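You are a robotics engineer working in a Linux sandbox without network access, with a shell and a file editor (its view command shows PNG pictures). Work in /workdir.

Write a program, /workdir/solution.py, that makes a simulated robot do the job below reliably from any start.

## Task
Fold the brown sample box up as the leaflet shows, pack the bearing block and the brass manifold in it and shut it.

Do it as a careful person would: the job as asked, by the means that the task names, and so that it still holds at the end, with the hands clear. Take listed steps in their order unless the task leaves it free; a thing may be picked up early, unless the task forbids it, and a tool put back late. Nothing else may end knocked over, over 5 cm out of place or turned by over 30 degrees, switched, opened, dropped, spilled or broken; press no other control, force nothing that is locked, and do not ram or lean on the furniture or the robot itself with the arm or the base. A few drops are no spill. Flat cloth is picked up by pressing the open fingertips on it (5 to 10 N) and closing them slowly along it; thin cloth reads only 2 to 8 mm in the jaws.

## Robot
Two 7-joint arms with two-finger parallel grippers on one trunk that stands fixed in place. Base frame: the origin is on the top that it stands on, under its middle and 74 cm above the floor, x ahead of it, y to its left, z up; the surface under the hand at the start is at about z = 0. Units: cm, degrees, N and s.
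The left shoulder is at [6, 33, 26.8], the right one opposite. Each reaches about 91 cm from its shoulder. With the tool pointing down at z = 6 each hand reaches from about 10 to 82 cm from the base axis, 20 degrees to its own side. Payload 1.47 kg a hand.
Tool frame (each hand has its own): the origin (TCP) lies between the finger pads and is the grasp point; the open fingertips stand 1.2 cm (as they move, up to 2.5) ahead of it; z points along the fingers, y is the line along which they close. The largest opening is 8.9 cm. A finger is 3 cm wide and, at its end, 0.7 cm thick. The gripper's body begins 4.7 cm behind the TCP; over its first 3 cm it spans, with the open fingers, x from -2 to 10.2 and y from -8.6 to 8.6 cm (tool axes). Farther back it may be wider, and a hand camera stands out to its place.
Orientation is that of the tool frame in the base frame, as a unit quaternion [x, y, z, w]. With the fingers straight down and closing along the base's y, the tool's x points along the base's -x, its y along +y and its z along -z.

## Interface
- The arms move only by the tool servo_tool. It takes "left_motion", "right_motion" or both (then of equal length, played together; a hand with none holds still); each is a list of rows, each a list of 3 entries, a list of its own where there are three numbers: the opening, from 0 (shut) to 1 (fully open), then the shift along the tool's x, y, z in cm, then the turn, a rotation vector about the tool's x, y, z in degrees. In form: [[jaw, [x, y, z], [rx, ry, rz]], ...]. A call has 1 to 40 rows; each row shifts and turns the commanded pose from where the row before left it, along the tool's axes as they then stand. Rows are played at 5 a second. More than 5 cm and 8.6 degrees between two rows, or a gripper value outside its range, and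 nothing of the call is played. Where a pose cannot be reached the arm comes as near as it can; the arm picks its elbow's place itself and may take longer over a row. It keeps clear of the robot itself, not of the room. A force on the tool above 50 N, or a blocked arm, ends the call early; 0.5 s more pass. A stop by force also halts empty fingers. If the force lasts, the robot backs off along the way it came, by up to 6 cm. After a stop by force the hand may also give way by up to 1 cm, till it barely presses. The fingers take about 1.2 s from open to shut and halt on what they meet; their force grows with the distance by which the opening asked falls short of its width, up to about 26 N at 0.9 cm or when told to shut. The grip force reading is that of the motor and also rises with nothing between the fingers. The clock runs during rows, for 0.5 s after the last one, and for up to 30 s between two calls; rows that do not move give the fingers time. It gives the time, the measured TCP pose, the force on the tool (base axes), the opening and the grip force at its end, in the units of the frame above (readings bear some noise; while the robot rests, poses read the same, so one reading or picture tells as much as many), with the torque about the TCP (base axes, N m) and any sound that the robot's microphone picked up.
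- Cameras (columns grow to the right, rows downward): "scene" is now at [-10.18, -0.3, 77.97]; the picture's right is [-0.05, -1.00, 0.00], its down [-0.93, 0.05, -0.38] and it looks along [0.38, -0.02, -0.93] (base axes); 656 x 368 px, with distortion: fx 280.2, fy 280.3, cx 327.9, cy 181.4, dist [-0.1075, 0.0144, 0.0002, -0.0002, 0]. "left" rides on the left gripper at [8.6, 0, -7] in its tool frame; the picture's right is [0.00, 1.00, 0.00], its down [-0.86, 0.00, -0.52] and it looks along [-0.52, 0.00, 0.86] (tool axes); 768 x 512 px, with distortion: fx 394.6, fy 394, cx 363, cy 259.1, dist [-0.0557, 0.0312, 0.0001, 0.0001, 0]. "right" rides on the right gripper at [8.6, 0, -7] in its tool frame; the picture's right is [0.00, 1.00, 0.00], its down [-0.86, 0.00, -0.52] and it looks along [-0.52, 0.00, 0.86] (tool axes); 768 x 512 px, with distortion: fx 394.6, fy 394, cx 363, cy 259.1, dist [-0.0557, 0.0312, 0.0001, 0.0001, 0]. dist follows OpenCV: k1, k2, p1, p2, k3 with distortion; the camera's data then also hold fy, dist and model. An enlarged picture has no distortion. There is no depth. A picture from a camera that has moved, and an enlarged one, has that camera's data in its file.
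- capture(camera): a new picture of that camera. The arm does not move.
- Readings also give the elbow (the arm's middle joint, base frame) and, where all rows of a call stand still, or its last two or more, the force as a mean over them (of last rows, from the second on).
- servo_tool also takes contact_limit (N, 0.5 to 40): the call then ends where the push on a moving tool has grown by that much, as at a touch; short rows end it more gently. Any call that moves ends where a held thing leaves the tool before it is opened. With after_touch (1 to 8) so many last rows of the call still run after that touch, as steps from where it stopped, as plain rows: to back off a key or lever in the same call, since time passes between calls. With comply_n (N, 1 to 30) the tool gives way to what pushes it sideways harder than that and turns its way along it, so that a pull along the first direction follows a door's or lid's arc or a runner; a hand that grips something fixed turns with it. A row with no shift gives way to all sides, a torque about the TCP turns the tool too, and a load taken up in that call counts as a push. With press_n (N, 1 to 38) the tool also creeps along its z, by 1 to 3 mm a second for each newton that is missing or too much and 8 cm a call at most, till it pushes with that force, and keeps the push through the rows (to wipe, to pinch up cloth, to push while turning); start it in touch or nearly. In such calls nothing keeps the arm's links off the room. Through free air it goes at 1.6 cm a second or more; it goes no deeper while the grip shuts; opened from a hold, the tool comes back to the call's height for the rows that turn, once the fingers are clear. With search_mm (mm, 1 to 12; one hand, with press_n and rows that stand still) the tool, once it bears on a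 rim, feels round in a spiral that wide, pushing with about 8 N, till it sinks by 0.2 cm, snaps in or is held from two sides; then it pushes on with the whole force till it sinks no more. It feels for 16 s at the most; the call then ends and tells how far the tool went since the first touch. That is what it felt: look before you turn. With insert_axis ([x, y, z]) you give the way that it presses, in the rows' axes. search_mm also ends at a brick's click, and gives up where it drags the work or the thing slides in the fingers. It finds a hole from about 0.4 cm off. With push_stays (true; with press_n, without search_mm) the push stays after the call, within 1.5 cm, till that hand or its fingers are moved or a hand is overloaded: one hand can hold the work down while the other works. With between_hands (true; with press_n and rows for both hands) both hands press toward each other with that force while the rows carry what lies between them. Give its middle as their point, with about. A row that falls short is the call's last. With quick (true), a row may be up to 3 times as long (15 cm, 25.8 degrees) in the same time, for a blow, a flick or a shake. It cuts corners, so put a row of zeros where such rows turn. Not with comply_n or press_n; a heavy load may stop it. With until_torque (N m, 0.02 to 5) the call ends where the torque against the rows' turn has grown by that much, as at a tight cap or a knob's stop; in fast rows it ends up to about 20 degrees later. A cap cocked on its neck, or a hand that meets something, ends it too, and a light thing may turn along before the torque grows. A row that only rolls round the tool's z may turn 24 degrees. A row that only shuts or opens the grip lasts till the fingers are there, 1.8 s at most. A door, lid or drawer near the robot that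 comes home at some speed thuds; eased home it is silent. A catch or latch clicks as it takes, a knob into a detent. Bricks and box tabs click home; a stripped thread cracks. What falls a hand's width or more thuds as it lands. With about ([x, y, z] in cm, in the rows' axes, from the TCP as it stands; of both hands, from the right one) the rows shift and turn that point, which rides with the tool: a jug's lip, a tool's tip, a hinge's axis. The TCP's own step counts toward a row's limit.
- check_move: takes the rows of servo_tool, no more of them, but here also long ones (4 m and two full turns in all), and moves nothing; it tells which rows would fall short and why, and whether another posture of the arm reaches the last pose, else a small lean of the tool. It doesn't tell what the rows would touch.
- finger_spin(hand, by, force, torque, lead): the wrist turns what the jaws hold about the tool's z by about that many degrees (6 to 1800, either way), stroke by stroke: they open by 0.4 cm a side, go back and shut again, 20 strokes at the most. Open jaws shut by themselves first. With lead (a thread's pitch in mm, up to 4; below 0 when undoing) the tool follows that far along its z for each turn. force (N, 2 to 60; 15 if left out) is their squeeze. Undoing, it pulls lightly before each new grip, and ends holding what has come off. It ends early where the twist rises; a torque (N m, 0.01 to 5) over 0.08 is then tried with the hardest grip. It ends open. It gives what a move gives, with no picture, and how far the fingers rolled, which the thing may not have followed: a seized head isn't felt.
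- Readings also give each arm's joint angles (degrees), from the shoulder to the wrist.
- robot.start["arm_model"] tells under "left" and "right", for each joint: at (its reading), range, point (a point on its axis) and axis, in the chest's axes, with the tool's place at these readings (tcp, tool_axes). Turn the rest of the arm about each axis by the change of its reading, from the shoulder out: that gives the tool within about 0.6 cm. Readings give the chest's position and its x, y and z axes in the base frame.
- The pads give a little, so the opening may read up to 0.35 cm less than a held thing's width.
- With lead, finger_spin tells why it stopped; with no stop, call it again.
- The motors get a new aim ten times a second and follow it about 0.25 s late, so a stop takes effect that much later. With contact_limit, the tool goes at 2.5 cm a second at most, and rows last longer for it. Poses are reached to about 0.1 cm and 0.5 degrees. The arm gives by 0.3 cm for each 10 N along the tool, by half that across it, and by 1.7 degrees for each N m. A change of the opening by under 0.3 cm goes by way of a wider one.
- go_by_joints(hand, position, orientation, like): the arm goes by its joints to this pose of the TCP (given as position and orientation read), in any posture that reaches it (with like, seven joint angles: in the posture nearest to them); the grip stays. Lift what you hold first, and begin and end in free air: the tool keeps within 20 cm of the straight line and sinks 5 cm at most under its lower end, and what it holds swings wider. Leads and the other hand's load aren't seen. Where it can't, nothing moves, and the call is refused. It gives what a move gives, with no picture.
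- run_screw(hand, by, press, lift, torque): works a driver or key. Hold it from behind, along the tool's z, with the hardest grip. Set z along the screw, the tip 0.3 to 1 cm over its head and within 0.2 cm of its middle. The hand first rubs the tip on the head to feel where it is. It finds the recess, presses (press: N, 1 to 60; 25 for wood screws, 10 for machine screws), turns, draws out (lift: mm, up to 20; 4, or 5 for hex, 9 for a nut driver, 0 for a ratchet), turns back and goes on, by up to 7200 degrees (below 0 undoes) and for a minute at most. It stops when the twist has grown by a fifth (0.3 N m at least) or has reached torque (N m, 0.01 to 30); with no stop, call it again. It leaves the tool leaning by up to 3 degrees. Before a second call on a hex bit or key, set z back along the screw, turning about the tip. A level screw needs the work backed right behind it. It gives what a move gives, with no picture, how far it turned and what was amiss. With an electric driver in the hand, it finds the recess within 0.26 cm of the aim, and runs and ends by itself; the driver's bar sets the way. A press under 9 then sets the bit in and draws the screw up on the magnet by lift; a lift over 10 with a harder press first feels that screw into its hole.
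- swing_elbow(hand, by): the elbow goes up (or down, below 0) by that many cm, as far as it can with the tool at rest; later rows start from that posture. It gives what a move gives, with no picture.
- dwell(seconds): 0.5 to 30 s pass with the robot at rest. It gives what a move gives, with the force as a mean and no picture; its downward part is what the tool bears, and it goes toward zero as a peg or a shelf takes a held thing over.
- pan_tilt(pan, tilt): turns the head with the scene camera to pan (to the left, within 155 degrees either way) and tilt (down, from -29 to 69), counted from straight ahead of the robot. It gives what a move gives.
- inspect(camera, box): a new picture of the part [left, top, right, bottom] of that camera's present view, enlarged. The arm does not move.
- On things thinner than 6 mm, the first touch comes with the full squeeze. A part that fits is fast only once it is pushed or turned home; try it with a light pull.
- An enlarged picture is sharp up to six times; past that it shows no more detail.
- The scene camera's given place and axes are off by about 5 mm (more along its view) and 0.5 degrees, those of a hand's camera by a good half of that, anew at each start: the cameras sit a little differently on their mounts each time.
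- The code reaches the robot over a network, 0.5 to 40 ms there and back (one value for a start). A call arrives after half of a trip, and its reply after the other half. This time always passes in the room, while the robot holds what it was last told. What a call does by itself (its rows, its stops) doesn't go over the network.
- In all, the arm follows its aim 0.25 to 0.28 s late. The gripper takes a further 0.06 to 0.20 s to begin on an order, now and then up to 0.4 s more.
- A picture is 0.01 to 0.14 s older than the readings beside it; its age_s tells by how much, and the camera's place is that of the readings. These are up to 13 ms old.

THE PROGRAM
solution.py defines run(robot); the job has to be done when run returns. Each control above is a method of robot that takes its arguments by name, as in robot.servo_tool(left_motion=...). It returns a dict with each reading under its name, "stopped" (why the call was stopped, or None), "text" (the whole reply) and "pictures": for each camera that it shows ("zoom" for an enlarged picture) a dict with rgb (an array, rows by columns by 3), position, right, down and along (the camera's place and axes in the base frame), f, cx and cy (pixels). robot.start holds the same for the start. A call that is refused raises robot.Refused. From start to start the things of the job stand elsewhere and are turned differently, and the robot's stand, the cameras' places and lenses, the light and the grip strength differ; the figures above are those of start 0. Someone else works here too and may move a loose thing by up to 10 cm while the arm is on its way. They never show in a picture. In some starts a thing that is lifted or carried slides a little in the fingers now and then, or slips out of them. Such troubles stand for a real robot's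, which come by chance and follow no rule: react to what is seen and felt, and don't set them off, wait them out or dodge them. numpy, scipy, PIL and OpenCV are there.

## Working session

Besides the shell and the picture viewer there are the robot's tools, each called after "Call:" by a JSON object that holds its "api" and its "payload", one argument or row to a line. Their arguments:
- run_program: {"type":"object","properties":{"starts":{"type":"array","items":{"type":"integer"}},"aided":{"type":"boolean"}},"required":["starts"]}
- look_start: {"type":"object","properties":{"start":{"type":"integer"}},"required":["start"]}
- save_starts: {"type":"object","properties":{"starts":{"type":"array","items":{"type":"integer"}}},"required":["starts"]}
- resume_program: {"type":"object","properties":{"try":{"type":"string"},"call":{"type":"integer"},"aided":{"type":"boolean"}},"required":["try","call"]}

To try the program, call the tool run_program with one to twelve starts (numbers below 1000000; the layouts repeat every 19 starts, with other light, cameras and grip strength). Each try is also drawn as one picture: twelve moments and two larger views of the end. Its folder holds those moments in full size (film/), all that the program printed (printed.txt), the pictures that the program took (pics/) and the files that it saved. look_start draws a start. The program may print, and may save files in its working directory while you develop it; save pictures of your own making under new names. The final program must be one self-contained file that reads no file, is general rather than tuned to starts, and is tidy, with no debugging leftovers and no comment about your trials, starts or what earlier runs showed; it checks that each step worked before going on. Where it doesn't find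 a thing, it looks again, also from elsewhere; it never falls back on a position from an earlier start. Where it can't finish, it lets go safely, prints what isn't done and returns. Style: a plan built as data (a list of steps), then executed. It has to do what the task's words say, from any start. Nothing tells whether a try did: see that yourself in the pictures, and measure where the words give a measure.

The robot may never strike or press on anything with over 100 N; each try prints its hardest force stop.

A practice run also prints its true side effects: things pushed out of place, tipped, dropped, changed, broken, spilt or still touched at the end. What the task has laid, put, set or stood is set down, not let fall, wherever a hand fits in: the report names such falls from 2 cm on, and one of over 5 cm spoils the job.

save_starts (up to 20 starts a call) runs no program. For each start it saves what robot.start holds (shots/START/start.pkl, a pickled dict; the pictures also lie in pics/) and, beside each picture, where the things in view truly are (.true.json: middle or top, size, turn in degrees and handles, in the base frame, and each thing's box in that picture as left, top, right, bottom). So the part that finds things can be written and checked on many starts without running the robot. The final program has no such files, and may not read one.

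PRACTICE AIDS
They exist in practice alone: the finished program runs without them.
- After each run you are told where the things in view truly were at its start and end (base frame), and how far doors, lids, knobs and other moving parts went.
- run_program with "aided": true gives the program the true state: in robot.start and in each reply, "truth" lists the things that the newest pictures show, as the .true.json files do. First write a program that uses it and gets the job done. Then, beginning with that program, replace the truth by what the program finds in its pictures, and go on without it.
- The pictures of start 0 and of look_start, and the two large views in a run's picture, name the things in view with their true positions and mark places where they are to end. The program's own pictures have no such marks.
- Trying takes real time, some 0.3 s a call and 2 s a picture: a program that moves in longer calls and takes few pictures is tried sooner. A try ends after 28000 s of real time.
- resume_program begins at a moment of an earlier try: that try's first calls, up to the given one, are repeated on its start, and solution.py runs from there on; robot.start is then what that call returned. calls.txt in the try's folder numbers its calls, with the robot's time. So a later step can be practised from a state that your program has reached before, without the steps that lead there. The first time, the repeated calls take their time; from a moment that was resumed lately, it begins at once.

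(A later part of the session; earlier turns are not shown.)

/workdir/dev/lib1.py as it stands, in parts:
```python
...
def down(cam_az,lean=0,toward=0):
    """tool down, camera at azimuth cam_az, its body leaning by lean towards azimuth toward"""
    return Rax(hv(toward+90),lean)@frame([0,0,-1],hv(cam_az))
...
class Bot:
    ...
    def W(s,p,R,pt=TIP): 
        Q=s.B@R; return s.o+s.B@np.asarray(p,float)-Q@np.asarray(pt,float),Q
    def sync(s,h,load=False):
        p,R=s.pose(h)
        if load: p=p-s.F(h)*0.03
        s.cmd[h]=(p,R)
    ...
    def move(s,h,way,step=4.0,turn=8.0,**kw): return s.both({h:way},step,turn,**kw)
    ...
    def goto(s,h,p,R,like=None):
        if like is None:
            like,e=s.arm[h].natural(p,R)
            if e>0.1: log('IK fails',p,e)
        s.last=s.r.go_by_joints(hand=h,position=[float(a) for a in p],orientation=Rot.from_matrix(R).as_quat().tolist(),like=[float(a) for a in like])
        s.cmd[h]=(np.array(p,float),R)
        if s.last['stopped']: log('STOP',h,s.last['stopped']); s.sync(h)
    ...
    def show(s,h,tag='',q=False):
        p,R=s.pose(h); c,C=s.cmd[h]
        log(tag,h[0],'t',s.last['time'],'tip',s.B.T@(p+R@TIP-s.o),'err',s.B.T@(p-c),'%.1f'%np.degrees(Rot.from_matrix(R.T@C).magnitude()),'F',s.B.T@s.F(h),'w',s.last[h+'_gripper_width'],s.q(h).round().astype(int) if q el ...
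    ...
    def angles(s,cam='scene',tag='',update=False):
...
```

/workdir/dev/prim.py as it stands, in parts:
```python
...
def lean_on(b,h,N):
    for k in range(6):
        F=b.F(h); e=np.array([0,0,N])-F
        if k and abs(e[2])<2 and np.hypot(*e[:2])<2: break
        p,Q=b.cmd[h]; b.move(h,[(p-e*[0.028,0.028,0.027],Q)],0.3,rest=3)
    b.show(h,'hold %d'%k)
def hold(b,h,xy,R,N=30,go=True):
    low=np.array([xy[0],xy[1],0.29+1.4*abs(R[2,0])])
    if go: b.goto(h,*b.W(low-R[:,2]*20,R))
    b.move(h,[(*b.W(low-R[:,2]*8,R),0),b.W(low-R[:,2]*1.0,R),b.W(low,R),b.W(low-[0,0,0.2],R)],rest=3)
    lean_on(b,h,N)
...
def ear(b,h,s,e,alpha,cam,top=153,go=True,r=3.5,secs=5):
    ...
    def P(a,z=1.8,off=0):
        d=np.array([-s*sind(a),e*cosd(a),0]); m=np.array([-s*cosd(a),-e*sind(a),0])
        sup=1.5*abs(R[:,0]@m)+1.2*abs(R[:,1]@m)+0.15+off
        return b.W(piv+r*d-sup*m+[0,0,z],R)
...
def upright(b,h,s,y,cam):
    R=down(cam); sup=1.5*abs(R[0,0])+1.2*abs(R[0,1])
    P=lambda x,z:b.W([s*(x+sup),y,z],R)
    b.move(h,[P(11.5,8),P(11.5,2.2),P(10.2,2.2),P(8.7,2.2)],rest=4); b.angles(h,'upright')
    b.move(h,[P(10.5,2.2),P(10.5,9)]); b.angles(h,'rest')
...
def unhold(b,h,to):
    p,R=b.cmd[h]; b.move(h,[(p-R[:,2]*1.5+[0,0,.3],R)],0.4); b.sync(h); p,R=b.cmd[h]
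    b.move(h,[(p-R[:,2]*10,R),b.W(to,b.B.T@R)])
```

```bash
cd /workdir/dev; cat lib1.py; cat kin0.py; cat prim.py; cat mk.sh pr.sh sheet.py
```

```text
import cv2, numpy as np, time, pickle
from scipy.spatial.transform import Rotation as Rot
np.set_printoptions(precision=2,suppress=True,linewidth=160)
LOG=open('log.txt','w')
def log(*a): print(*a,file=LOG,flush=True)
def unit(v):
    v=np.asarray(v,float); return v/np.linalg.norm(v)
def Rz(a): return Rot.from_euler('z',a,degrees=True).as_matrix()
def Rax(ax,a): return Rot.from_rotvec(unit(ax)*np.radians(a)).as_matrix()
def frame(z,x):
    z=unit(z); x=np.asarray(x,float); x=unit(x-z*(x@z)); return np.column_stack([x,np.cross(z,x),z])
def hv(a): return np.array([np.cos(np.radians(a)),np.sin(np.radians(a)),0])
def down(cam_az,lean=0,toward=0):
    """tool down, camera at azimuth cam_az, its body leaning by lean towards azimuth toward"""
    return Rax(hv(toward+90),lean)@frame([0,0,-1],hv(cam_az))
def sind(a): return np.sin(np.radians(a))
def cosd(a): return np.cos(np.radians(a))
TIP=np.array([0,0,2.45])
HANDS=('left','right')
class Bot:
    def __init__(s,robot):
        s.r=robot; s.last=robot.start; s.cmd={}
        s.jaw={h:min(1,max(0,robot.start[h+'_gripper_width']/8.89)) for h in HANDS}
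        s.arm={h:Arm(robot.start,h) for h in HANDS}
        for h in HANDS:
            if s.jaw[h]<0.02: s.jaw[h]=0.
            s.sync(h,np.linalg.norm(s.F(h))>4)
        s.o=np.zeros(3); s.B=np.eye(3); s.k=0; s.old={}
    def setbox(s,c,yaw): s.o=np.array([c[0],c[1],0.]); s.B=Rz(yaw); s.yaw=yaw
    def W(s,p,R,pt=TIP): 
        Q=s.B@R; return s.o+s.B@np.asarray(p,float)-Q@np.asarray(pt,float),Q
    def sync(s,h,load=False):
        p,R=s.pose(h)
        if load: p=p-s.F(h)*0.03
        s.cmd[h]=(p,R)
    def pose(s,h): return np.array(s.last[h+'_position'],float),Rot.from_quat(s.last[h+'_orientation']).as_matrix()
    def F(s,h): return np.array(s.last[h+'_contact_force'])
    def q(s,h): return np.array(s.last[h+'_joint angles'])
    def rows(s,h,way,step=4.0,turn=8.0):
        p,R=s.cmd[h]; out=[]
        for w in way:
            q,Q=np.asarray(w[0],float),w[1]; j=w[2] if len(w)>2 and w[2] is not None else s.jaw[h]
            rv=Rot.from_matrix(R.T@Q).as_rotvec()
            n=max(1,int(np.ceil(max(np.linalg.norm(q-p)/step,np.degrees(np.linalg.norm(rv))/turn)-1e-6)))
            d=(q-p)/n; dR=Rot.from_rotvec(rv/n).as_matrix()
            for i in range(n):
                out.append([float(j),(R.T@d).tolist(),np.degrees(rv/n).tolist()]); R=R@dR
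            p=q; s.jaw[h]=j
        s.cmd[h]=(p,R)
        return out
    def both(s,ways,step=4.0,turn=8.0,rest=0,**kw):
        rows={h:s.rows(h,w,step,turn) for h,w in ways.items()}
        n=max(len(r) for r in rows.values())+rest
        for h in rows: rows[h]+=[[float(s.jaw[h]),[0,0,0],[0,0,0]]]*(n-len(rows[h]))
        for i in range(0,n,40):
            s.last=s.r.servo_tool(**{h+'_motion':r[i:i+40] for h,r in rows.items()},**kw)
            extra=[l for l in s.last['text'].split('\n') if not l.startswith(('time','left_','right_','chest','head','left joints','right joints','stops so far'))]
            if extra: log('   >>',' | '.join(extra)[:330])
            if s.last['stopped']:
                for h in rows: s.sync(h)
                break
        for h in rows:
            if 'press_n' in kw or 'comply_n' in kw: s.sync(h,True)
        return s.last
    def move(s,h,way,step=4.0,turn=8.0,**kw): return s.both({h:way},step,turn,**kw)
    def shift(s,h,d,step=4.0,**kw): p,R=s.cmd[h]; return s.move(h,[(p+s.B@np.array(d,float),R)],step,**kw)
    def goto(s,h,p,R,like=None):
        if like is None:
            like,e=s.arm[h].natural(p,R)
            if e>0.1: log('IK fails',p,e)
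        s.last=s.r.go_by_joints(hand=h,position=[float(a) for a in p],orientation=Rot.from_matrix(R).as_quat().tolist(),like=[float(a) for a in like])
        s.cmd[h]=(np.array(p,float),R)
        if s.last['stopped']: log('STOP',h,s.last['stopped']); s.sync(h)
    def grip(s,h,j): return s.move(h,[(*s.cmd[h],j)])
    def show(s,h,tag='',q=False):
        p,R=s.pose(h); c,C=s.cmd[h]
        log(tag,h[0],'t',s.last['time'],'tip',s.B.T@(p+R@TIP-s.o),'err',s.B.T@(p-c),'%.1f'%np.degrees(Rot.from_matrix(R.T@C).magnitude()),'F',s.B.T@s.F(h),'w',s.last[h+'_gripper_width'],s.q(h).round().astype(int) if q else '')
    def pic(s,cam,name=None,box=None):
        r=s.r.capture(camera=cam) if box is None else s.r.inspect(camera=cam,box=box)
        p=r['pictures'][cam if box is None else 'zoom']; s.seen=r
        if name:
            cv2.imwrite(name+'.png',p['rgb'][:,:,::-1]); pickle.dump(dict(p,truth=r.get('truth')),open(name+'.pkl','wb'))
        return p
    def truth(s,r=None):
        return {t['name'].replace('brown sample ',''):t for t in (r or s.seen).get('truth',[])}
    def angles(s,cam='scene',tag='',update=False):
        T={}
        for c in cam.split(): s.k+=1; s.pic(c,'p%02d'%s.k); T.update(s.truth())
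        b=T.get('box')
        if b and update: s.setbox(b['centre'],b['yaw'])
        log('  [%d]'%s.k,tag,b and (b['centre'],b['yaw'],b['tilt']),' '.join('%s=%g'%(''.join(w[0] for w in k[4:].split()),t['now']) for k,t in T.items() if 'now' in t and k.startswith('box') and abs(t['now']-s.old.get(k,0))>0.35))
        s.old.update({k:t['now'] for k,t in T.items() if 'now' in t and abs(t['now']-s.old.get(k,0))>0.35})
        return T
class Arm:
    def __init__(s,start,h):
        m=start['arm_model'][h]; s.h=h
        c=np.array([0,0,26.8])
        s.at=np.array(m['at']); s.lim=np.array(m['range']); s.pt=np.array(m['point'])+c
        s.ax=np.array([unit(a) for a in m['axis']]); s.tcp=np.array(m['tcp'])+c
        s.R=Rot.from_matrix(np.array(m['tool_axes']).T).as_matrix()
    def fk(s,q):
        R=np.eye(3); t=np.zeros(3); P=np.empty((7,3)); A=np.empty((7,3))
        Q=Rot.from_rotvec(s.ax*np.radians(np.asarray(q)-s.at)[:,None]).as_matrix()
        for i in range(7):
            P[i]=R@s.pt[i]+t; A[i]=R@s.ax[i]
            R=R@Q[i]; t=P[i]-R@s.pt[i]
        return R@s.tcp+t,R@s.R,P,A
    def ik(s,p,R,q,it=60):
        q=np.array(q,float)
        for _ in range(it):
            t,Q,P,A=s.fk(q)
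            e=np.r_[p-t,20*Rot.from_matrix(R@Q.T).as_rotvec()]
            if np.linalg.norm(e)<0.02: break
            J=np.vstack([np.cross(A,t-P).T,20*A.T])
            free=np.ones(7)
            for _ in range(3):
                Jf=J*free; d=np.degrees(Jf.T@np.linalg.solve(Jf@Jf.T+2*np.eye(6),e))
                d*=min(1,20/max(abs(d).max(),1e-9))
                hit=((q+d<s.lim[:,0]+2)&(d<0))|((q+d>s.lim[:,1]-2)&(d>0))
                if not (hit&(free>0)).any(): break
                free[hit]=0
            q=np.clip(q+d,s.lim[:,0]+2,s.lim[:,1]-2)
        return q,np.linalg.norm(e)
    def best(s,p,R,ref,n=25):
        rng=np.random.default_rng(0); out=[]
        for i in range(n):
            q0=np.array(ref,float) if i==0 else np.array([rng.uniform(-90,90),rng.uniform(-50,50),rng.uniform(-60,60),rng.uniform(60,150),rng.uniform(-170,170),rng.uniform(-60,120),rng.uniform(-170,170)])
            q,e=s.ik(np.array(p,float),R,q0)
            if e<0.1 and s.fk(q)[2][3][2]>35: out.append((np.abs(q-ref).sum(),q))
        return min(out,key=lambda a:a[0])[1] if out else None
    def natural(s,p,R):
        """posture with the elbow up, in the plane of the wrist"""
        w=np.array(p)-R[:,2]*24.7; sg=s.ax[0][2]
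        bear=np.degrees(np.arctan2(w[1]-s.pt[0][1],w[0]-s.pt[0][0]))
        best=None
        for q7 in (-120,0,120):
            q0=np.array([sg*bear,-10,0,120,0,70,q7]); q,e=s.ik(np.array(p,float),R,q0)
            c=e*1000+np.abs(q-q0)[:6].sum()
            if best is None or c<best[0]: best=(c,q,e)
        return best[1],best[2]
OPEN=8.89
def tipz(w): return -3.0+np.sqrt(5.5**2-(0.49*w-0.81)**2)
def give(R,F):
    z=R[:,2]; F=np.asarray(F,float); a=(F@z)*z
    return 0.03*a+0.06*(F-a)
def padpt(R,out,w):
    """tip of the pad of the finger that lies towards 'out'"""
    return np.array([0,np.sign(R[:,1]@out)*w/2,tipz(w)])
def rise(b,h,z=24):
    p,R=b.cmd[h]
    if p[2]<z: b.move(h,[(p-R[:,2]*6,R),(np.r_[(p-R[:,2]*6)[:2],max(z,(p-R[:,2]*6)[2])],R)])
    b.sync(h) if 0 else None
def lean_on(b,h,N):
    for k in range(6):
        F=b.F(h); e=np.array([0,0,N])-F
        if k and abs(e[2])<2 and np.hypot(*e[:2])<2: break
        p,Q=b.cmd[h]; b.move(h,[(p-e*[0.028,0.028,0.027],Q)],0.3,rest=3)
    b.show(h,'hold %d'%k)
def hold(b,h,xy,R,N=30,go=True):
    low=np.array([xy[0],xy[1],0.29+1.4*abs(R[2,0])])
    if go: b.goto(h,*b.W(low-R[:,2]*20,R))
    b.move(h,[(*b.W(low-R[:,2]*8,R),0),b.W(low-R[:,2]*1.0,R),b.W(low,R),b.W(low-[0,0,0.2],R)],rest=3)
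    lean_on(b,h,N)
def wall(b,h,hinge,out,L,cam,top=130,secs=0,go=True,w=4.0,side=0,lap=1.6,name=''):
    """raise the flap whose hinge passes 'hinge', lying towards azimuth 'out'"""
    o=hv(out); R=down(out+cam,6,out); pt=padpt(R,o,w); H=np.array([hinge[0],hinge[1],0.]); Z=np.array([0,0,1.])
    P=lambda d,z:b.W(H+o*d+Z*z,R,pt)
    push=lambda:b.F(h)@b.B@o
    def at():
        p,Q=b.pose(h); v=b.B.T@(p+Q@pt-b.o)-H; return np.array([v@o,v[2]])
    if go: b.goto(h,*P(L+0.7,22))
    b.move(h,[(*P(L+0.8,3),w/OPEN)])
    for k in range(4):
        b.move(h,[P(L+0.8,0.5),P(L+0.7,0.04),P(L+0.1,0.04),P(L-0.45,0.04)],rest=3); d=L-0.45; log('   touch',at(),push())
        d-=min(0.8,(12-push())*0.062); b.move(h,[P(d,0.04)],rest=2); log('   push',at(),push())
        b.move(h,[P(d-(L-0.7)*(1-cosd(a)),0.04+(L-0.28)*sind(a)) for a in range(5,51,5)],rest=3); log('   lift',at(),push()); f=push(); b.angles(h,'lifted')
        b.move(h,[P(L+0.9,(L-0.28)*sind(50))]); b.angles(h,'released',update=True)
        if f>2: break
    H=H+side*hv(out+90); r=L-lap
    b.move(h,[P(L+0.9,0.35)])
    b.move(h,[P(L*cosd(a),0.15+L*sind(a)-lap) for a in range(22,90,6)]); b.show(h,'90')
    way=[P(r*cosd(a)+0.15*sind(a),0.15+r*sind(a)-0.15*cosd(a)) for a in np.linspace(90,top,8)]
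    b.move(h,way,rest=3); b.show(h,'top'); v=at()-[0,0.15]; log('   angle',np.degrees(np.arctan2(v[1],v[0])+np.arcsin(0.15/np.linalg.norm(v)))); b.angles(h,'top')
    for t in secs:
        while t>0: b.last=b.r.dwell(seconds=min(30,t)); t-=30
        b.move(h,way[::-2]+[P(2.5,r)]); b.angles(h,'rest'); 
    b.move(h,[P(2.5,8)])
def ear(b,h,s,e,alpha,cam,top=153,go=True,r=3.5,secs=5):
    R=down(cam); zc=4.3
    n=np.array([-s*sind(alpha),0,cosd(alpha)]); piv=np.array([s*(8.65+(zc-0.15)/np.tan(np.radians(alpha))),e*7.85,0])
    def P(a,z=1.8,off=0):
        d=np.array([-s*sind(a),e*cosd(a),0]); m=np.array([-s*cosd(a),-e*sind(a),0])
        sup=1.5*abs(R[:,0]@m)+1.2*abs(R[:,1]@m)+0.15+off
        return b.W(piv+r*d-sup*m+[0,0,z],R)
    if go: b.goto(h,*P(0,22,1))
    b.move(h,[(*P(-20,8,1),0),P(-20,1.8,1)])
    b.move(h,[P(a) for a in np.linspace(-15,top,22)],rest=2); b.show(h,'ear'); b.angles(h,'top'); b.last=b.r.dwell(seconds=secs)
    b.move(h,[P(a) for a in np.linspace(top,75,8)]+[P(75,9)]); b.angles(h,'rest')

def carry(b,h,c,yaw,w,to,yaw2,zto=0):
    R=down(yaw); R2=down(yaw2); z=tipz(w)+0.15; j=(w+2.5)/OPEN
    b.goto(h,np.array([c[0],c[1],22]),R)
    b.move(h,[(np.array([c[0],c[1],z]),R,j)]); b.grip(h,0); b.move(h,[],rest=2); b.show(h,'gripped')
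    b.move(h,[(np.array([c[0],c[1],z+8]),R),(np.array([to[0],to[1],z+8]),R2),(np.array([to[0],to[1],z+zto+0.5]),R2),(np.array([to[0],to[1],z+zto]),R2)],rest=1); b.show(h,'set')
    b.grip(h,(w+1.2)/OPEN); b.move(h,[(np.array([to[0],to[1],22]),R2)])
def upright(b,h,s,y,cam):
    R=down(cam); sup=1.5*abs(R[0,0])+1.2*abs(R[0,1])
    P=lambda x,z:b.W([s*(x+sup),y,z],R)
    b.move(h,[P(11.5,8),P(11.5,2.2),P(10.2,2.2),P(8.7,2.2)],rest=4); b.angles(h,'upright')
    b.move(h,[P(10.5,2.2),P(10.5,9)]); b.angles(h,'rest')
def stroke(b,h,hinge,out,L,cam,N=7,top=40,w=4.0,go=False,edge=None):
    o=hv(out); R=down(out+cam,6,out); pt=padpt(R,o,w); H=np.array([hinge[0],hinge[1],0.]); Z=np.array([0,0,1.])
    P=lambda d,z:b.W(H+o*d+Z*z,R,pt)
    push=lambda:b.F(h)@b.B@o
    def at():
        p,Q=b.pose(h); v=b.B.T@(p+Q@pt-b.o)-H; return np.array([v@o,v[2]])
    if go: b.goto(h,*P(L+0.7,22))
    b.move(h,[(*P(L+0.8,3),w/OPEN)])
    for k in range(4):
        b.move(h,[P(L+0.8,0.5),P(L+0.7,0.04),P(L+0.1,0.04),P(L-0.3,0.04)],rest=3); d=L-0.3; log('   touch',at(),push())
        d-=min(0.8,(N-push())*0.062); b.move(h,[P(d,0.04)],rest=2); log('   push',at(),push())
        r=L-N*0.062
        b.move(h,[P(d-r*(1-cosd(a)),0.04+(L-0.28)*sind(a)) for a in np.linspace(0,top,13)[1:]],rest=3); log('   lift',at(),b.B.T@b.F(h)); f=push(); b.angles(h,'lifted')
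        b.move(h,[P(L+0.9,(L-0.28)*sind(top))]); b.angles(h,'released',update=True)
        if f>1.2: break
def sidelift(b,h,s,e,x,rad,cam,N=6,top=35,w=7.0,lean=15,go=False,toe=0):
    """raise the chain at the front (e=-1) or back (e=1) by its side edge at s*x, rad from the hinge"""
    out=90-90*s+toe*s*e; o=hv(out); R=down(out+cam,lean,out); pt=padpt(R,o,w)
    P=lambda d,a,z=0:b.W(np.array([s*x,e*(8.15+rad*cosd(a)),z+rad*sind(a)])+o*d,R,pt)
    push=lambda:b.F(h)@b.B@o
    def at():
        p,Q=b.pose(h); return b.B.T@(p+Q@pt-b.o)
    if go: b.goto(h,*P(0.8,0,22))
    b.move(h,[(*P(0.8,0,3),w/OPEN)])
    for k in range(3):
        b.move(h,[P(0.8,0,0.5),P(0.7,0,0.04),P(0.1,0,0.04),P(-0.3,0,0.04)],rest=3); d=-0.3; log('   touch',at(),b.B.T@b.F(h))
        d-=min(0.8,(N-push())*0.062); b.move(h,[P(d,0,0.04)],rest=2); log('   push',at(),b.B.T@b.F(h))
        b.move(h,[P(d,a,0.04) for a in np.linspace(0,top,11)[1:]],rest=3); log('   lift',at(),b.B.T@b.F(h)); f=push(); b.angles(h,'lifted')
        b.move(h,[P(2,top)]); b.angles(h,'released',update=True)
        if f>1.2: break
def chain(b,h,hinge,out,C,cam,top=90,lap=1.2,w=4.0,lean=10,secs=4):
    o=hv(out); R=down(out+cam,lean,out); pt=padpt(R,o,w); H=np.array([hinge[0],hinge[1],0.]); Z=np.array([0,0,1.])
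    P=lambda d,z:b.W(H+o*d+Z*z,R,pt)
    b.move(h,[P(C+1.8,3),P(C+1.6,0.1),P(C-0.1,0.1)],rest=2); b.show(h,'at')
    a0=np.degrees(np.arcsin(lap/C))
    for lo,hi in ((a0,30),(30,60),(60,top)):
        b.move(h,[P(C*cosd(a)-0.15,0.1+C*sind(a)-lap) for a in np.linspace(lo,hi,8)[1:]],rest=2); b.show(h,hi); b.angles(h)
    b.last=b.r.dwell(seconds=secs)
    b.move(h,[P(C*cosd(a)+0.5,C*sind(a)-lap) for a in np.linspace(top,40,6)]); b.angles(h,'rest')
def rollover(b,h,cam=0):
    def Pz(T,w,lean):
        R=down(cam,lean,-90); return (*b.W([0,T[0],T[1]],R,padpt(R,hv(90),w)+(0)),w/OPEN)
    w=6
    b.move(h,[Pz((-18.5,11),w,15),Pz((-18.5,6.5),w,15)]); b.angles(h,'before')
    C=10.0
    b.move(h,[Pz((-8.15-C*cosd(a)-0.9,C*sind(a)),w,15) for a in np.linspace(45,90,9)],rest=2); b.show(h,'up'); b.angles(h)
    def T(be,r=4.1):
        piv=np.array([-8.15+0.7*sind(be/2),5.7+0.7*cosd(be/2)]); u=np.array([sind(be),cosd(be)]); n=np.array([-cosd(be),sind(be)])
        return piv+r*u+0.15*n-np.array([0.65*max(0,cosd(be)),0])
    for lo,hi in ((0,45),(45,75),(75,95)):
        b.move(h,[Pz(T(be),w,15) for be in np.linspace(lo,hi,6)[1:]],rest=2); b.show(h,hi); b.angles(h)
    for be,lean in ((105,15),(120,12),(135,8),(150,4),(162,0)):
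        t=T(be,3.8); w=(t[0]+8.45)/cosd(lean)
        b.move(h,[Pz(t,w,lean)],rest=3); b.show(h,be); b.angles(h)
    R=down(cam); b.move(h,[(*b.W([0,-7.8,2.2],R),0)],rest=8); b.show(h,'pinch'); b.angles(h)
    b.grip(h,2.5/OPEN); b.move(h,[b.W([0,-7.8,12],R)]); b.angles(h+' scene','rest')

def unhold(b,h,to):
    p,R=b.cmd[h]; b.move(h,[(p-R[:,2]*1.5+[0,0,.3],R)],0.4); b.sync(h); p,R=b.cmd[h]
    b.move(h,[(p-R[:,2]*10,R),b.W(to,b.B.T@R)])
#!/bin/bash
cd /workdir/dev; cat "$@" > ../solution.py
#!/bin/bash
# print the newest try's output
d=$(ls -dt /workdir/runs/*/ | head -1); cat $d/printed.txt $d/log.txt | cut -c1-${1:-220}
import sys,cv2,glob,os,numpy as np
d=max(glob.glob('/workdir/runs/*/'),key=os.path.getmtime)
a=sys.argv[1:]
if a and a[0].startswith('r'): d=glob.glob('/workdir/runs/%s_*/'%a[0][1:])[0]; a=a[1:]
ims=[]
for k in a:
    im=cv2.imread(d+('p%02d.png'%int(k) if k.isdigit() else k+'.png'))
    w=600 if len(a)<=4 else 450
    im=cv2.resize(im,(w,int(w*im.shape[0]/im.shape[1])),interpolation=cv2.INTER_AREA)
    im=cv2.copyMakeBorder(im,0,max(0,w*2//3-im.shape[0]),0,0,0)[:w*2//3]
    cv2.putText(im,k,(5,22),0,0.7,(0,255,255),2); ims.append(im)
n=2 if len(a)<=4 else 3
while len(ims)%n: ims.append(ims[0]*0)
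cv2.imwrite('/workdir/v/a.png',np.vstack([np.hstack(ims[i:i+n]) for i in range(0,len(ims),n)]))
```

View /workdir/start0/pics/000_scene.png

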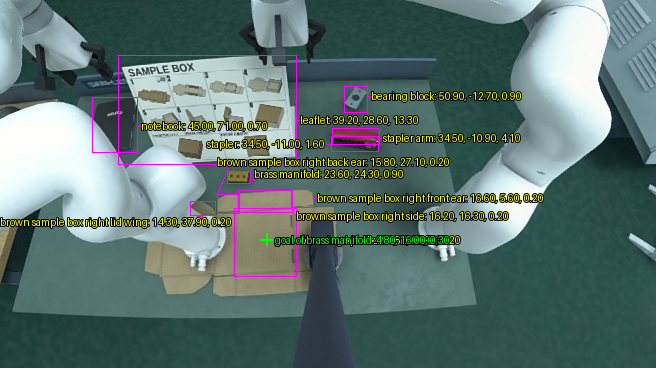

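```bash
cd /workdir; ls shots/13 shots/13/pics; cat shots/13/pics/*scene*.true.json | python3 -c "
import json,sys
for t in json.load(sys.stdin): print(t)
" | cut -c1-420; ls runs; ls v; cat dev/e9.py; cat runs/030*/calls.txt | sed -n 60,100p | cut -c1-150
```

```text
shots/13:
pics
start.pkl

shots/13/pics:
000_left.json
000_left.png
000_left.true.json
000_right.json
000_right.png
000_right.true.json
000_scene.json
000_scene.png
000_scene.true.json
time_s
things
002_start4
003_start7
004_start13
005_start13
006_start4
007_start4
008_start13
009_start13
010_start13
011_start13
012_start13
013_start13
014_start13
015_start13
016_start13
017_start13
018_start13
019_start13
020_start13
021_start13
022_start13
023_start13
024_start13
025_start13
026_start13
027_start13
028_start13
029_start13
030_start13
a.png
sheet0.png
sheet1.png
def run(robot):
    b=Bot(robot); b.angles('right',update=True); h='left'
    hold(b,'right',(0,-5),down(0,18,-90)); b.angles('right',update=True)
    wall(b,h,(8.65,-0.5),0,5.25,90,top=160,secs=[6],side=4.5)
    R=b.B.T@b.cmd[h][1]; b.move(h,[b.W([5,6,9],R),b.W([-13,3,9],down(90,6,180))]); lean_on(b,'right',30); b.angles(h,update=True)
    wall(b,h,(-8.65,-0.5),180,5.25,-90,top=160,secs=[6],side=-4.5,go=False)
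    R=down(70); lean_on(b,'right',15)
    b.move(h,[(*b.W([-10,10,10],R),0)]); b.angles(h,update=True)
    ear(b,h,-1,1,82,70,go=False); b.angles(h,update=True)
    ear(b,h,1,1,82,70,go=False); b.angles('scene')
    b.move(h,[b.W([0,14,14],R)])
    unhold(b,'right',[0,-14,14]); h='right'
    hold(b,'left',(0,3),down(0,18,90),N=15); b.angles('right',update=True)
    R=down(-60); b.goto(h,*b.W([-8,-14,20],R))
    ear(b,h,-1,-1,75,-60,go=False); b.angles(h,update=True)
    ear(b,h,1,-1,75,-60,go=False)
    upright(b,h,1,-4,-90); upright(b,h,-1,-4,-90); b.angles('scene')
60 93.3 s servo_tool
61 94.6 s servo_tool
62 94.6 s capture
63 95.9 s servo_tool
64 97.8 s servo_tool
65 99.0 s servo_tool
66 102.1 s servo_tool
67 102.1 s capture
68 102.9 s servo_tool
69 102.9 s capture
70 103.9 s servo_tool
71 106.8 s servo_tool
72 110.1 s servo_tool
73 110.1 s capture
74 116.7 s dwell
75 118.7 s servo_tool
76 118.7 s capture
77 119.7 s servo_tool
78 121.2 s servo_tool
79 122.5 s servo_tool
80 123.9 s servo_tool
81 125.2 s servo_tool
82 126.5 s servo_tool
83 127.6 s servo_tool
84 127.7 s capture
85 128.8 s servo_tool
86 134.2 s servo_tool
87 134.2 s capture
88 139.7 s dwell
89 142.3 s servo_tool
90 142.3 s capture
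91 142.3 s capture
92 144.5 s servo_tool
93 149.8 s servo_tool
94 149.8 s capture
95 155.4 s dwell
96 157.9 s servo_tool
97 157.9 s capture
98 158.0 s capture
99 159.2 s servo_tool
100 160.7 s servo_tool
```

```bash
cd /workdir; python3 -c "
import json
d=json.load(open('shots/13/pics/000_scene.true.json'))
for t in d['things']: print(str(t)[:460])
"; ls runs/002_start4 runs/003_start7 runs/005_start13; cat runs/030*/log.txt | cut -c1-200 | head -80
```

```text
{'name': 'brown sample box', 'centre': [15.6, -2.5, 0.2], 'size': [17.3, 16.3, 0.3], 'yaw': 7.0, 'tilt': 0, 'foot_top_z': [0.0, 0.3], 'box': [282, 192, 358, 268]}
{'name': 'bearing block', 'centre': [56.1, -35.2, 0.9], 'size': [8.4, 4.4, 1.7], 'yaw': -60.0, 'tilt': 0, 'foot_top_z': [0.0, 1.7], 'box': [385, 87, 413, 109]}
{'name': 'brown sample box inside', 'top': [15.6, -2.4, 0.3], 'size': [14.6, 12.6], 'yaw': 7.0}
{'name': 'brass manifold', 'centre': [26.1, 29.0, 0.9], 'size': [6.0, 3.2, 1.7], 'yaw': -147.0, 'tilt': 0, 'foot_top_z': [0.0, 1.7], 'box': [190, 195, 213, 219]}
{'name': 'leaflet', 'centre': [44.9, 3.0, 13.3], 'size': [42.0, 19.3, 26.5], 'yaw': -92.0, 'tilt': 0, 'foot_top_z': [0.0, 26.5], 'box': [188, 56, 362, 175]}
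{'name': 'brown sample box right back ear', 'centre': [25.6, 9.5, 0.2], 'handles': [[24.9, 11.7, 0.2]], 'moves': 'turns', 'axis': [0.99, 0.12, 0.0], 'pivot': [26.0, 6.6, 0.2], 'now': 0.0, 'shut_open': [90.0, 0.0], 'box': [259, 190, 283, 211]}
{'name': 'stapler arm', 'centre': [39.5, -30.9, 4.1], 'handles': [[38.6, -34.9, 5.6]], 'moves': 'turns', 'axis': [0.97, -0.23, 0.0], 'pivot': [40.9, -25.3, 2.4], 'now': -0.0, 'shut_open': [0.0, 9.0], 'box': [378, 127, 427, 140]}
{'name': 'brown sample box right side', 'centre': [26.9, -1.1, 0.2], 'moves': 'turns', 'axis': [0.12, -0.99, 0.0], 'pivot': [24.2, -1.5, 0.2], 'now': -0.0, 'shut_open': [90.0, 0.0], 'box': [279, 176, 338, 207]}
{'name': 'brown sample box right front ear', 'centre': [28.2, -11.8, 0.2], 'handles': [[28.1, -14.1, 0.2]], 'moves': 'turns', 'axis': [-0.99, -0.12, 0.0], 'pivot': [27.9, -8.9, 0.2], 'now': -0.0, 'shut_open': [90.0, 0.0], 'box': [333, 174, 358, 192]}
{'name': 'brown sample box right lid wing', 'centre': [23.1, 20.2, 0.2], 'handles': [[24.7, 21.8, 0.2]], 'moves': 'turns', 'axis': [0.12, -0.99, 0.0], 'pivot': [21.1, 19.6, 0.2], 'now': 0.0, 'shut_open': [90.0, 0.0], 'box': [210, 202, 260, 227]}
{'name': 'stapler', 'centre': [39.5, -31.0, 1.6], 'size': [15.0, 3.8, 3.2], 'yaw': 77.0, 'tilt': 0, 'foot_top_z': [0.0, 3.2], 'box': [375, 135, 424, 149]}
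{'name': 'brown sample box back wall', 'centre': [14.2, 8.3, 0.2], 'moves': 'turns', 'axis': [0.99, 0.12, 0.0], 'pivot': [14.6, 5.6, 0.2], 'now': -0.0, 'shut_open': [90.0, 0.0], 'box': [262, 207, 296, 274]}
{'name': 'brown sample box inner wall', 'centre': [17.7, -19.5, 0.2], 'handles': [[17.9, -21.4, 0.2]], 'moves': 'turns', 'axis': [-0.99, -0.12, 0.0], 'pivot': [17.4, -16.8, 0.2], 'now': -0.0, 'shut_open': [90.0, 0.0], 'box': [361, 184, 398, 243]}
{'name': 'brown sample box wall top', 'centre': [17.3, -16.5, 0.2], 'moves': 'turns', 'axis': [-0.99, -0.12, 0.0], 'pivot': [17.3, -16.1, 0.2], 'now': -0.0, 'shut_open': [90.0, 0.0], 'box': [358, 188, 380, 244]}
{'name': 'brown sample box front wall', 'centre': [16.9, -13.4, 0.2], 'moves': 'turns', 'axis': [-0.99, -0.12, 0.0], 'pivot': [16.6, -10.6, 0.2], 'now': -0.0, 'shut_open': [90.0, 0.0], 'box': [340, 187, 379, 251]}
{'name': 'brown sample box lid', 'centre': [12.9, 18.6, 0.2], 'moves': 'turns', 'axis': [0.99, 0.12, 0.0], 'pivot': [13.9, 11.0, 0.2], 'now': 0.0, 'shut_open': [90.0, 0.0], 'box': [208, 213, 275, 290]}
runs/002_start4:
calls.txt
film
film.png
leaf.png
leaf0.png
leaf1.png
leaf2.png
leaf3.png
leaf4.png
leaf5.png
pics
printed.txt
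solution.py

runs/003_start7:
calls.txt
film
film.png
pics
printed.txt
solution.py
top0.pkl
top0.png
top1.pkl
top1.png
top2.pkl
top2.png
top3.pkl
top3.png

runs/005_start13:
calls.txt
film
film.png
g0.pkl
g0.png
g1.pkl
g1.png
g2.pkl
g2.png
g3.pkl
g3.png
leafside.pkl
leafside.png
pics
post.pkl
post.png
printed.txt
solution.py
  [1]  ([26.8, -2.8, 0.2], 4.0, 0) 
hold 5 r t 61.8 tip [ 0.11 -4.96  0.29] err [0.5  0.46 1.12] 1.3 F [ 0.11  0.19 29.4 ] w 0.0 
  [2]  ([26.8, -2.7, 0.2], 4.0, 0) lbe=0.4
   touch [5.36 0.26] 7.3819739719227
   push [5.31 0.27] 10.175153312650208
   lift [3.47 4.15] 8.036317581073895
  [3] lifted ([26.8, -2.7, 0.2], 5.0, 0) rs=48.2
  [4] released ([26.8, -2.7, 0.2], 5.0, 0) rs=20.5
90 l t 78.2 tip [7.06 3.93 4.09] err [ 0.22 -0.06  0.16] 0.3 F [4.47 0.61 0.7 ] w 4.06 
top l t 81.0 tip [3.89 3.9  2.4 ] err [ 0.58 -0.09  0.73] 0.9 F [ 5.56  3.93 13.2 ] w 4.2 
   angle 144.67770551498975
  [5] top ([26.8, -2.7, 0.1], 5.0, 0) rs=142.8 rbe=-16.7 rfe=-16.8
  [6] rest ([26.8, -2.8, 0.2], 5.0, 0) rs=85.2 rbe=-10 rfe=-10
hold 2 r t 94.6 tip [-0.06 -5.07  0.26] err [0.5  0.48 1.07] 1.3 F [-0.08  0.21 28.8 ] w 0.0 
  [7]  ([26.8, -2.8, 0.2], 5.0, 0) 
   touch [5.33 0.1 ] 11.737666288933067
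   push [5.32 0.1 ] 10.776333887940385
   lift [3.64 3.94] 9.649405575727153
  [8] lifted ([26.9, -2.8, 0.2], 4.0, 0) ls=45.1
  [9] released ([26.9, -2.8, 0.2], 4.0, 0) ls=18.5
90 l t 106.8 tip [-7.    3.98  3.88] err [-0.15 -0.03 -0.05] 0.5 F [-3.81  1.47  3.  ] w 4.07 
top l t 110.1 tip [-3.53  3.94  1.96] err [-0.21 -0.08  0.29] 1.2 F [-6.86  5.09 16.1 ] w 4.17 
   angle 153.70575463739377
  [10] top ([26.9, -2.8, 0.1], 4.0, 0) ls=151.3 lbe=-43.7 lfe=-43.7
  [11] rest ([26.9, -2.8, 0.2], 4.0, 0) ls=90.9 lbe=-30.7 lfe=-30.7
hold 5 r t 126.5 tip [ 0.06 -5.03  0.3 ] err [0.36 0.3  0.57] 0.8 F [ 1.92  0.27 13.4 ] w 0.0 
  [12]  ([26.9, -2.8, 0.2], 4.0, 0) 
ear l t 134.2 tip [-6.12  6.92  1.16] err [-0.29  1.2  -0.64] 1.5 F [-6.56 25.22  5.9 ] w 0.0 
  [13] top ([29.0, -6.0, 0.3], -5.0, 1) lbe=27.9 ls=100.8 fw=1.5 bw=-4.1 l=3.1
  [14] rest ([29.2, -5.7, 0.2], -7.0, 0) ls=91.1 fw=0.9 lbe=3.7 bw=0 l=-0
  [15]  ([29.2, -5.7, 0.2], -7.0, 0) 
ear l t 149.8 tip [6.29 5.44 1.71] err [ 0.01  0.01 -0.09] 0.1 F [-0.36 -0.35 -0.7 ] w 0.0 
  [16] top ([29.1, -5.7, 0.2], -7.0, 0) rbe=155.1 rs=77.3
  [17] rest ([29.1, -5.7, 0.2], -7.0, 0) rbe=90.8 rs=76.2
  [18]  ([29.1, -5.7, 0.2], -7.0, 0) 
hold 5 l t 173.8 tip [0.03 2.93 0.3 ] err [ 0.33 -0.21  0.72] 0.8 F [-0.81  1.71 13.7 ] w 0.0 
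  [19]  ([28.9, -5.8, 0.2], -7.0, 0) 
   >> right hand out of reach, approached as far as the arm can: row 1 (row 1: the arm would meet the robot's body; short by 1.1 cm and 0.0 degrees)
ear r t 179.2 tip [-13.69 -10.22   1.83] err [-7.35 -4.56  0.03] 0.2 F [-0.57 -0.27  0.2 ] w 0.0 
  [20] top ([28.9, -5.8, 0.2], -7.0, 0) 
   >> right hand out of reach, approached as far as the arm can: row 2 (row 2: the arm would meet the robot's body; short by 0.7 cm and 0.0 degrees)
  [21] rest ([28.9, -5.8, 0.2], -7.0, 0) 
  [22]  ([28.9, -5.8, 0.2], -7.0, 0) 
   >> stopped in row 6 (right hand): the force on the tool passed its limit at 60 N (the readings are from after the stop); the commanded pose is now the measured one
   >> stopped in row 3 (right hand): the force on the tool passed its limit at 54 N (the readings are from after the stop); the commanded pose is now the measured one
ear r t 188.4 tip [  1.55 -11.66   0.83] err [0. 0. 0.] 0.0 F [0.68 0.18 3.8 ] w 0.0 
  [23] top ([33.5, -2.3, 0.2], 12.0, 0) lfe=27.3 ls=93.2 wt=0.8 iw=0.9 fw=0.5 bw=-0.6 lbe=2.6 rbe=90.1 rfe=-5.5
  [24] rest ([34.5, 0.6, 0.2], 9.0, 0) ls=91.4 lfe=11.7 fw=-1.2 bw=0.3 rfe=-3.2
  [25] upright ([34.5, 0.6, 0.2], 9.0, 0) 
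  [26] rest ([34.5, 0.6, 0.2], 9.0, 0) 
  [27] upright ([34.5, 0.6, 0.2], 9.0, 0) 
  [28] rest ([34.5, 0.6, 0.2], 9.0, 0) 
  [29]  ([34.5, 0.6, 0.2], 9.0, 0) 
```

View /workdir/runs/002_start4/leaf.png

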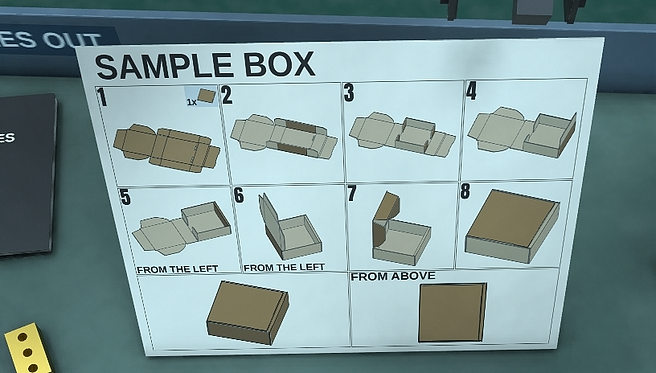

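```bash
cd /workdir/dev; cat t.py; cat vis.py; python3 t.py | cut -c1-250
```

```text
from vis import *
import json
from scipy.optimize import least_squares
np.set_printoptions(precision=2,suppress=True,linewidth=160)
def truth(i):
    th={}
    for c in ['scene','left','right']:
        for t in json.load(open(f'../shots/{i}/pics/000_{c}.true.json'))['things']: th[t['name']]=t
    return th
ims=[]
for i in (0,1,2,3,4,5,6,7,8,9,10,11,12,13,14,15,16,17,18):
    p=pickle.load(open(f'../shots/{i}/start.pkl','rb'))['pictures']['scene']
    im=rect(p,(0,0),-90,(-75,85),(-25,80),2.1,0)
    def px(x,y): return (int((-y+75)*2.1),int((80-x)*2.1))
    for n,t in truth(i).items():
        if 'size' in t and 'centre' in t:
            a=np.radians(t['yaw']); c=t['centre']; sx,sy=t['size'][:2]
            pts=[px(c[0]+u*sx/2*np.cos(a)-v*sy/2*np.sin(a),c[1]+u*sx/2*np.sin(a)+v*sy/2*np.cos(a)) for u,v in((1,1),(1,-1),(-1,-1),(-1,1))]
            cv2.polylines(im,[np.array(pts)],True,(0,255,255),1)
    for x in (0,20,40,60): cv2.line(im,px(x,75),px(x,68),(0,0,255))
    cv2.putText(im,str(i),(5,20),0,0.7,(0,255,255),2); ims.append(im)
ims.append(ims[0]*0)
cv2.imwrite('../v/a.png',np.vstack([np.hstack(ims[k:k+4]) for k in range(0,20,4)]))
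import cv2, numpy as np, pickle
def project(p,X):
    X=np.asarray(X,float); d=X-p['position']
    z=d@p['along']; x=d@p['right']/z; y=d@p['down']/z
    if 'dist' in p:
        k1,k2,p1,p2,k3=p['dist']; r2=x*x+y*y; g=1+k1*r2+k2*r2*r2+k3*r2**3
        x,y=x*g+2*p1*x*y+p2*(r2+2*x*x),y*g+p1*(r2+2*y*y)+2*p2*x*y
    return np.stack([p['cx']+p['f']*x,p['cy']+p.get('fy',p['f'])*y],-1)
def rect(p,c,yaw,xr,yr,s,z=0.3):
    xs=np.arange(xr[0],xr[1],1/s); ys=np.arange(yr[1],yr[0],-1/s)
    X,Y=np.meshgrid(xs,ys); a=np.radians(yaw)
    W=np.stack([c[0]+X*np.cos(a)-Y*np.sin(a),c[1]+X*np.sin(a)+Y*np.cos(a),X*0+z],-1)
    uv=project(p,W).astype(np.float32)
    return cv2.remap(p['rgb'][:,:,::-1],uv[...,0],uv[...,1],cv2.INTER_CUBIC)
def grid(im,xr,yr,s,step=2):
    im=im.copy(); o=im.copy()
    for x in np.arange(np.ceil(xr[0]/step)*step,xr[1],step):
        u=int(round((x-xr[0])*s)); cv2.line(o,(u,0),(u,im.shape[0]),(255,255,255),1); cv2.putText(im,'%g'%x,(u+1,12),0,0.4,(0,255,255),1);cv2.putText(o,'%g'%x,(u+1,12),0,0.4,(0,255,255),1)
    for y in np.arange(np.ceil(yr[0]/step)*step,yr[1],step):
        v=int(round((yr[1]-y)*s)); cv2.line(o,(0,v),(im.shape[1],v),(255,255,255),1); cv2.putText(im,'%g'%y,(0,v-2),0,0.4,(0,255,255),1);cv2.putText(o,'%g'%y,(0,v-2),0,0.4,(0,255,255),1)
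    return cv2.addWeighted(im,0.75,o,0.25,0)
```

View /workdir/v/a.png

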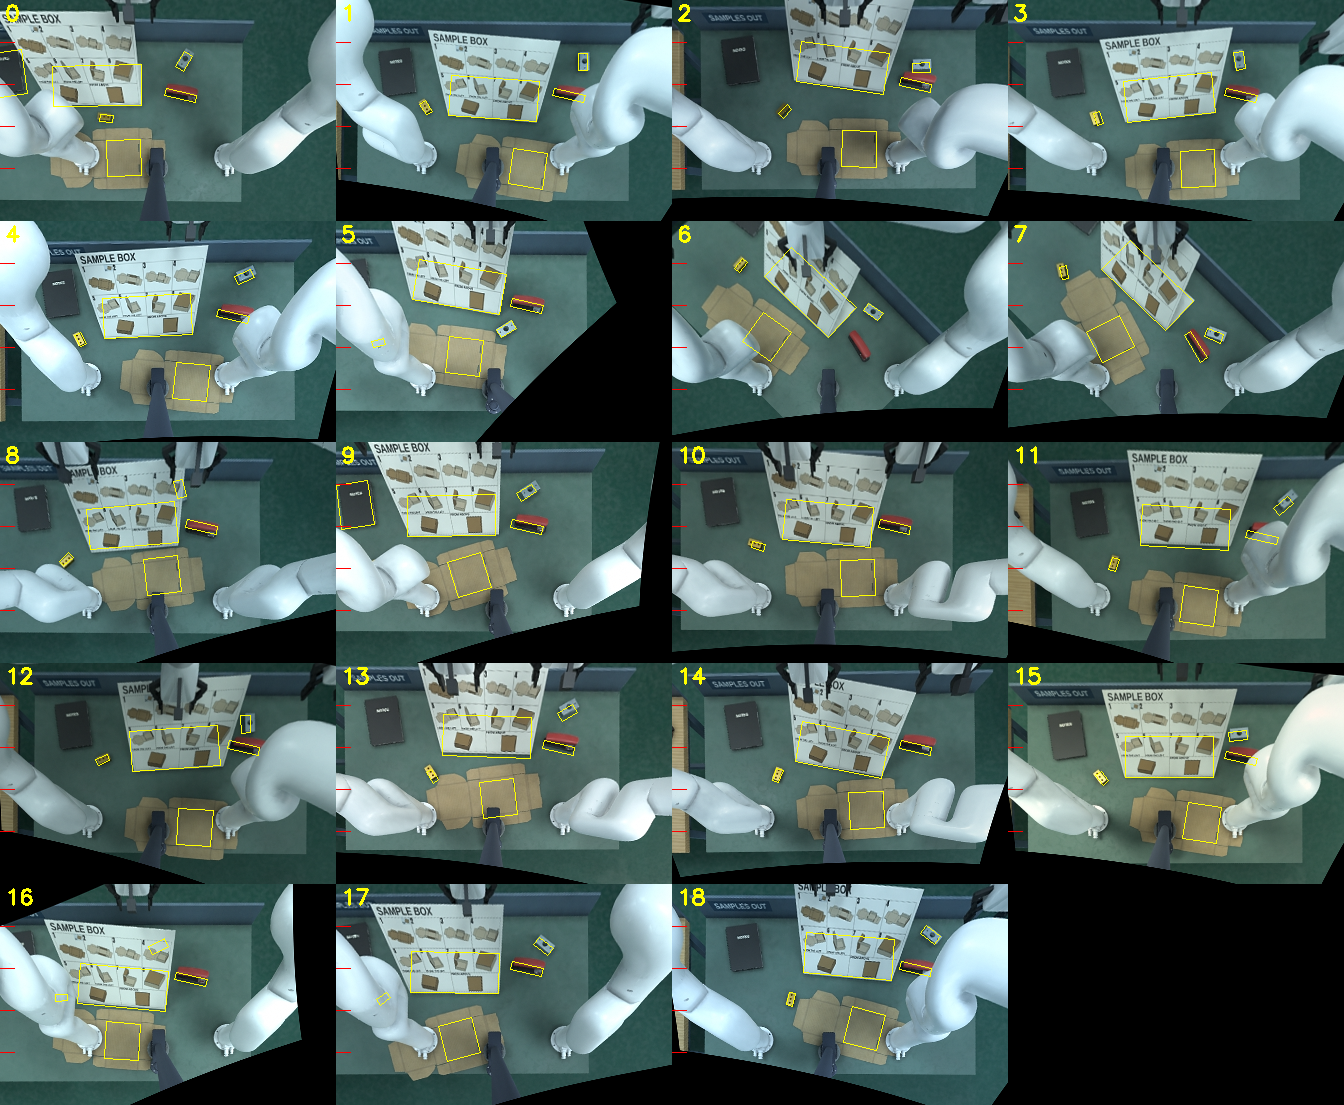

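```bash
cd /workdir/dev; python3 - <<'E'
s=open('lib1.py').read()
s=s.replace("""            if s.last['stopped']:
                for h in rows: s.sync(h)
                break""","""            if 'out of reach' in s.last['text'] or 'passed its limit' in s.last['text']:
                for h in rows: s.sync(h); s.show(h,'ABORT',True)
                s.angles(' '.join(list(rows)+['scene'])); raise RuntimeError('abort')
            if s.last['stopped']:
                for h in rows: s.sync(h)
                break""")
open('lib1.py','w').write(s)
s=open('prim.py').read()
s=s.replace("e*[0.028,0.028,0.027]","e*[0.045,0.045,0.027]")
s=s.replace("b.move(h,[(*P(-20,8,1),0),P(-20,1.8,1)])","b.move(h,[(*P(-45,8,1),0),P(-45,1.8,1)])").replace("np.linspace(-15,top,22)","np.linspace(-40,top,24)")
open('prim.py','w').write(s)
E
cat > e9.py <<'E'
def run(robot):
    b=Bot(robot); h='left'; b.angles(h,update=True)
    R=down(80); lean_on(b,'right',15)
    b.move(h,[(*b.W([-12,9,10],R),0)]); b.angles(h,update=True)
    ear(b,h,-1,1,88,80,go=False,top=150); b.angles(h,update=True)
    ear(b,h,1,1,82,80,go=False,top=150); b.angles('scene')
    b.move(h,[b.W([0,14,14],R)])
    unhold(b,'right',[0,-14,14]); h='right'
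    hold(b,'left',(0,5),down(0,18,90),N=15); b.angles('right',update=True)
    R=down(-90); b.goto(h,*b.W([-8,-12,20],R))
    ear(b,h,-1,-1,85,-90,go=False,top=150); b.angles(h,update=True)
    ear(b,h,1,-1,80,-90,go=False,top=150)
    upright(b,h,1,-4,-90); upright(b,h,-1,-4,-90); b.angles('scene')
E
./mk.sh lib1.py kin0.py prim.py e9.py
```

```text
(no output)
```

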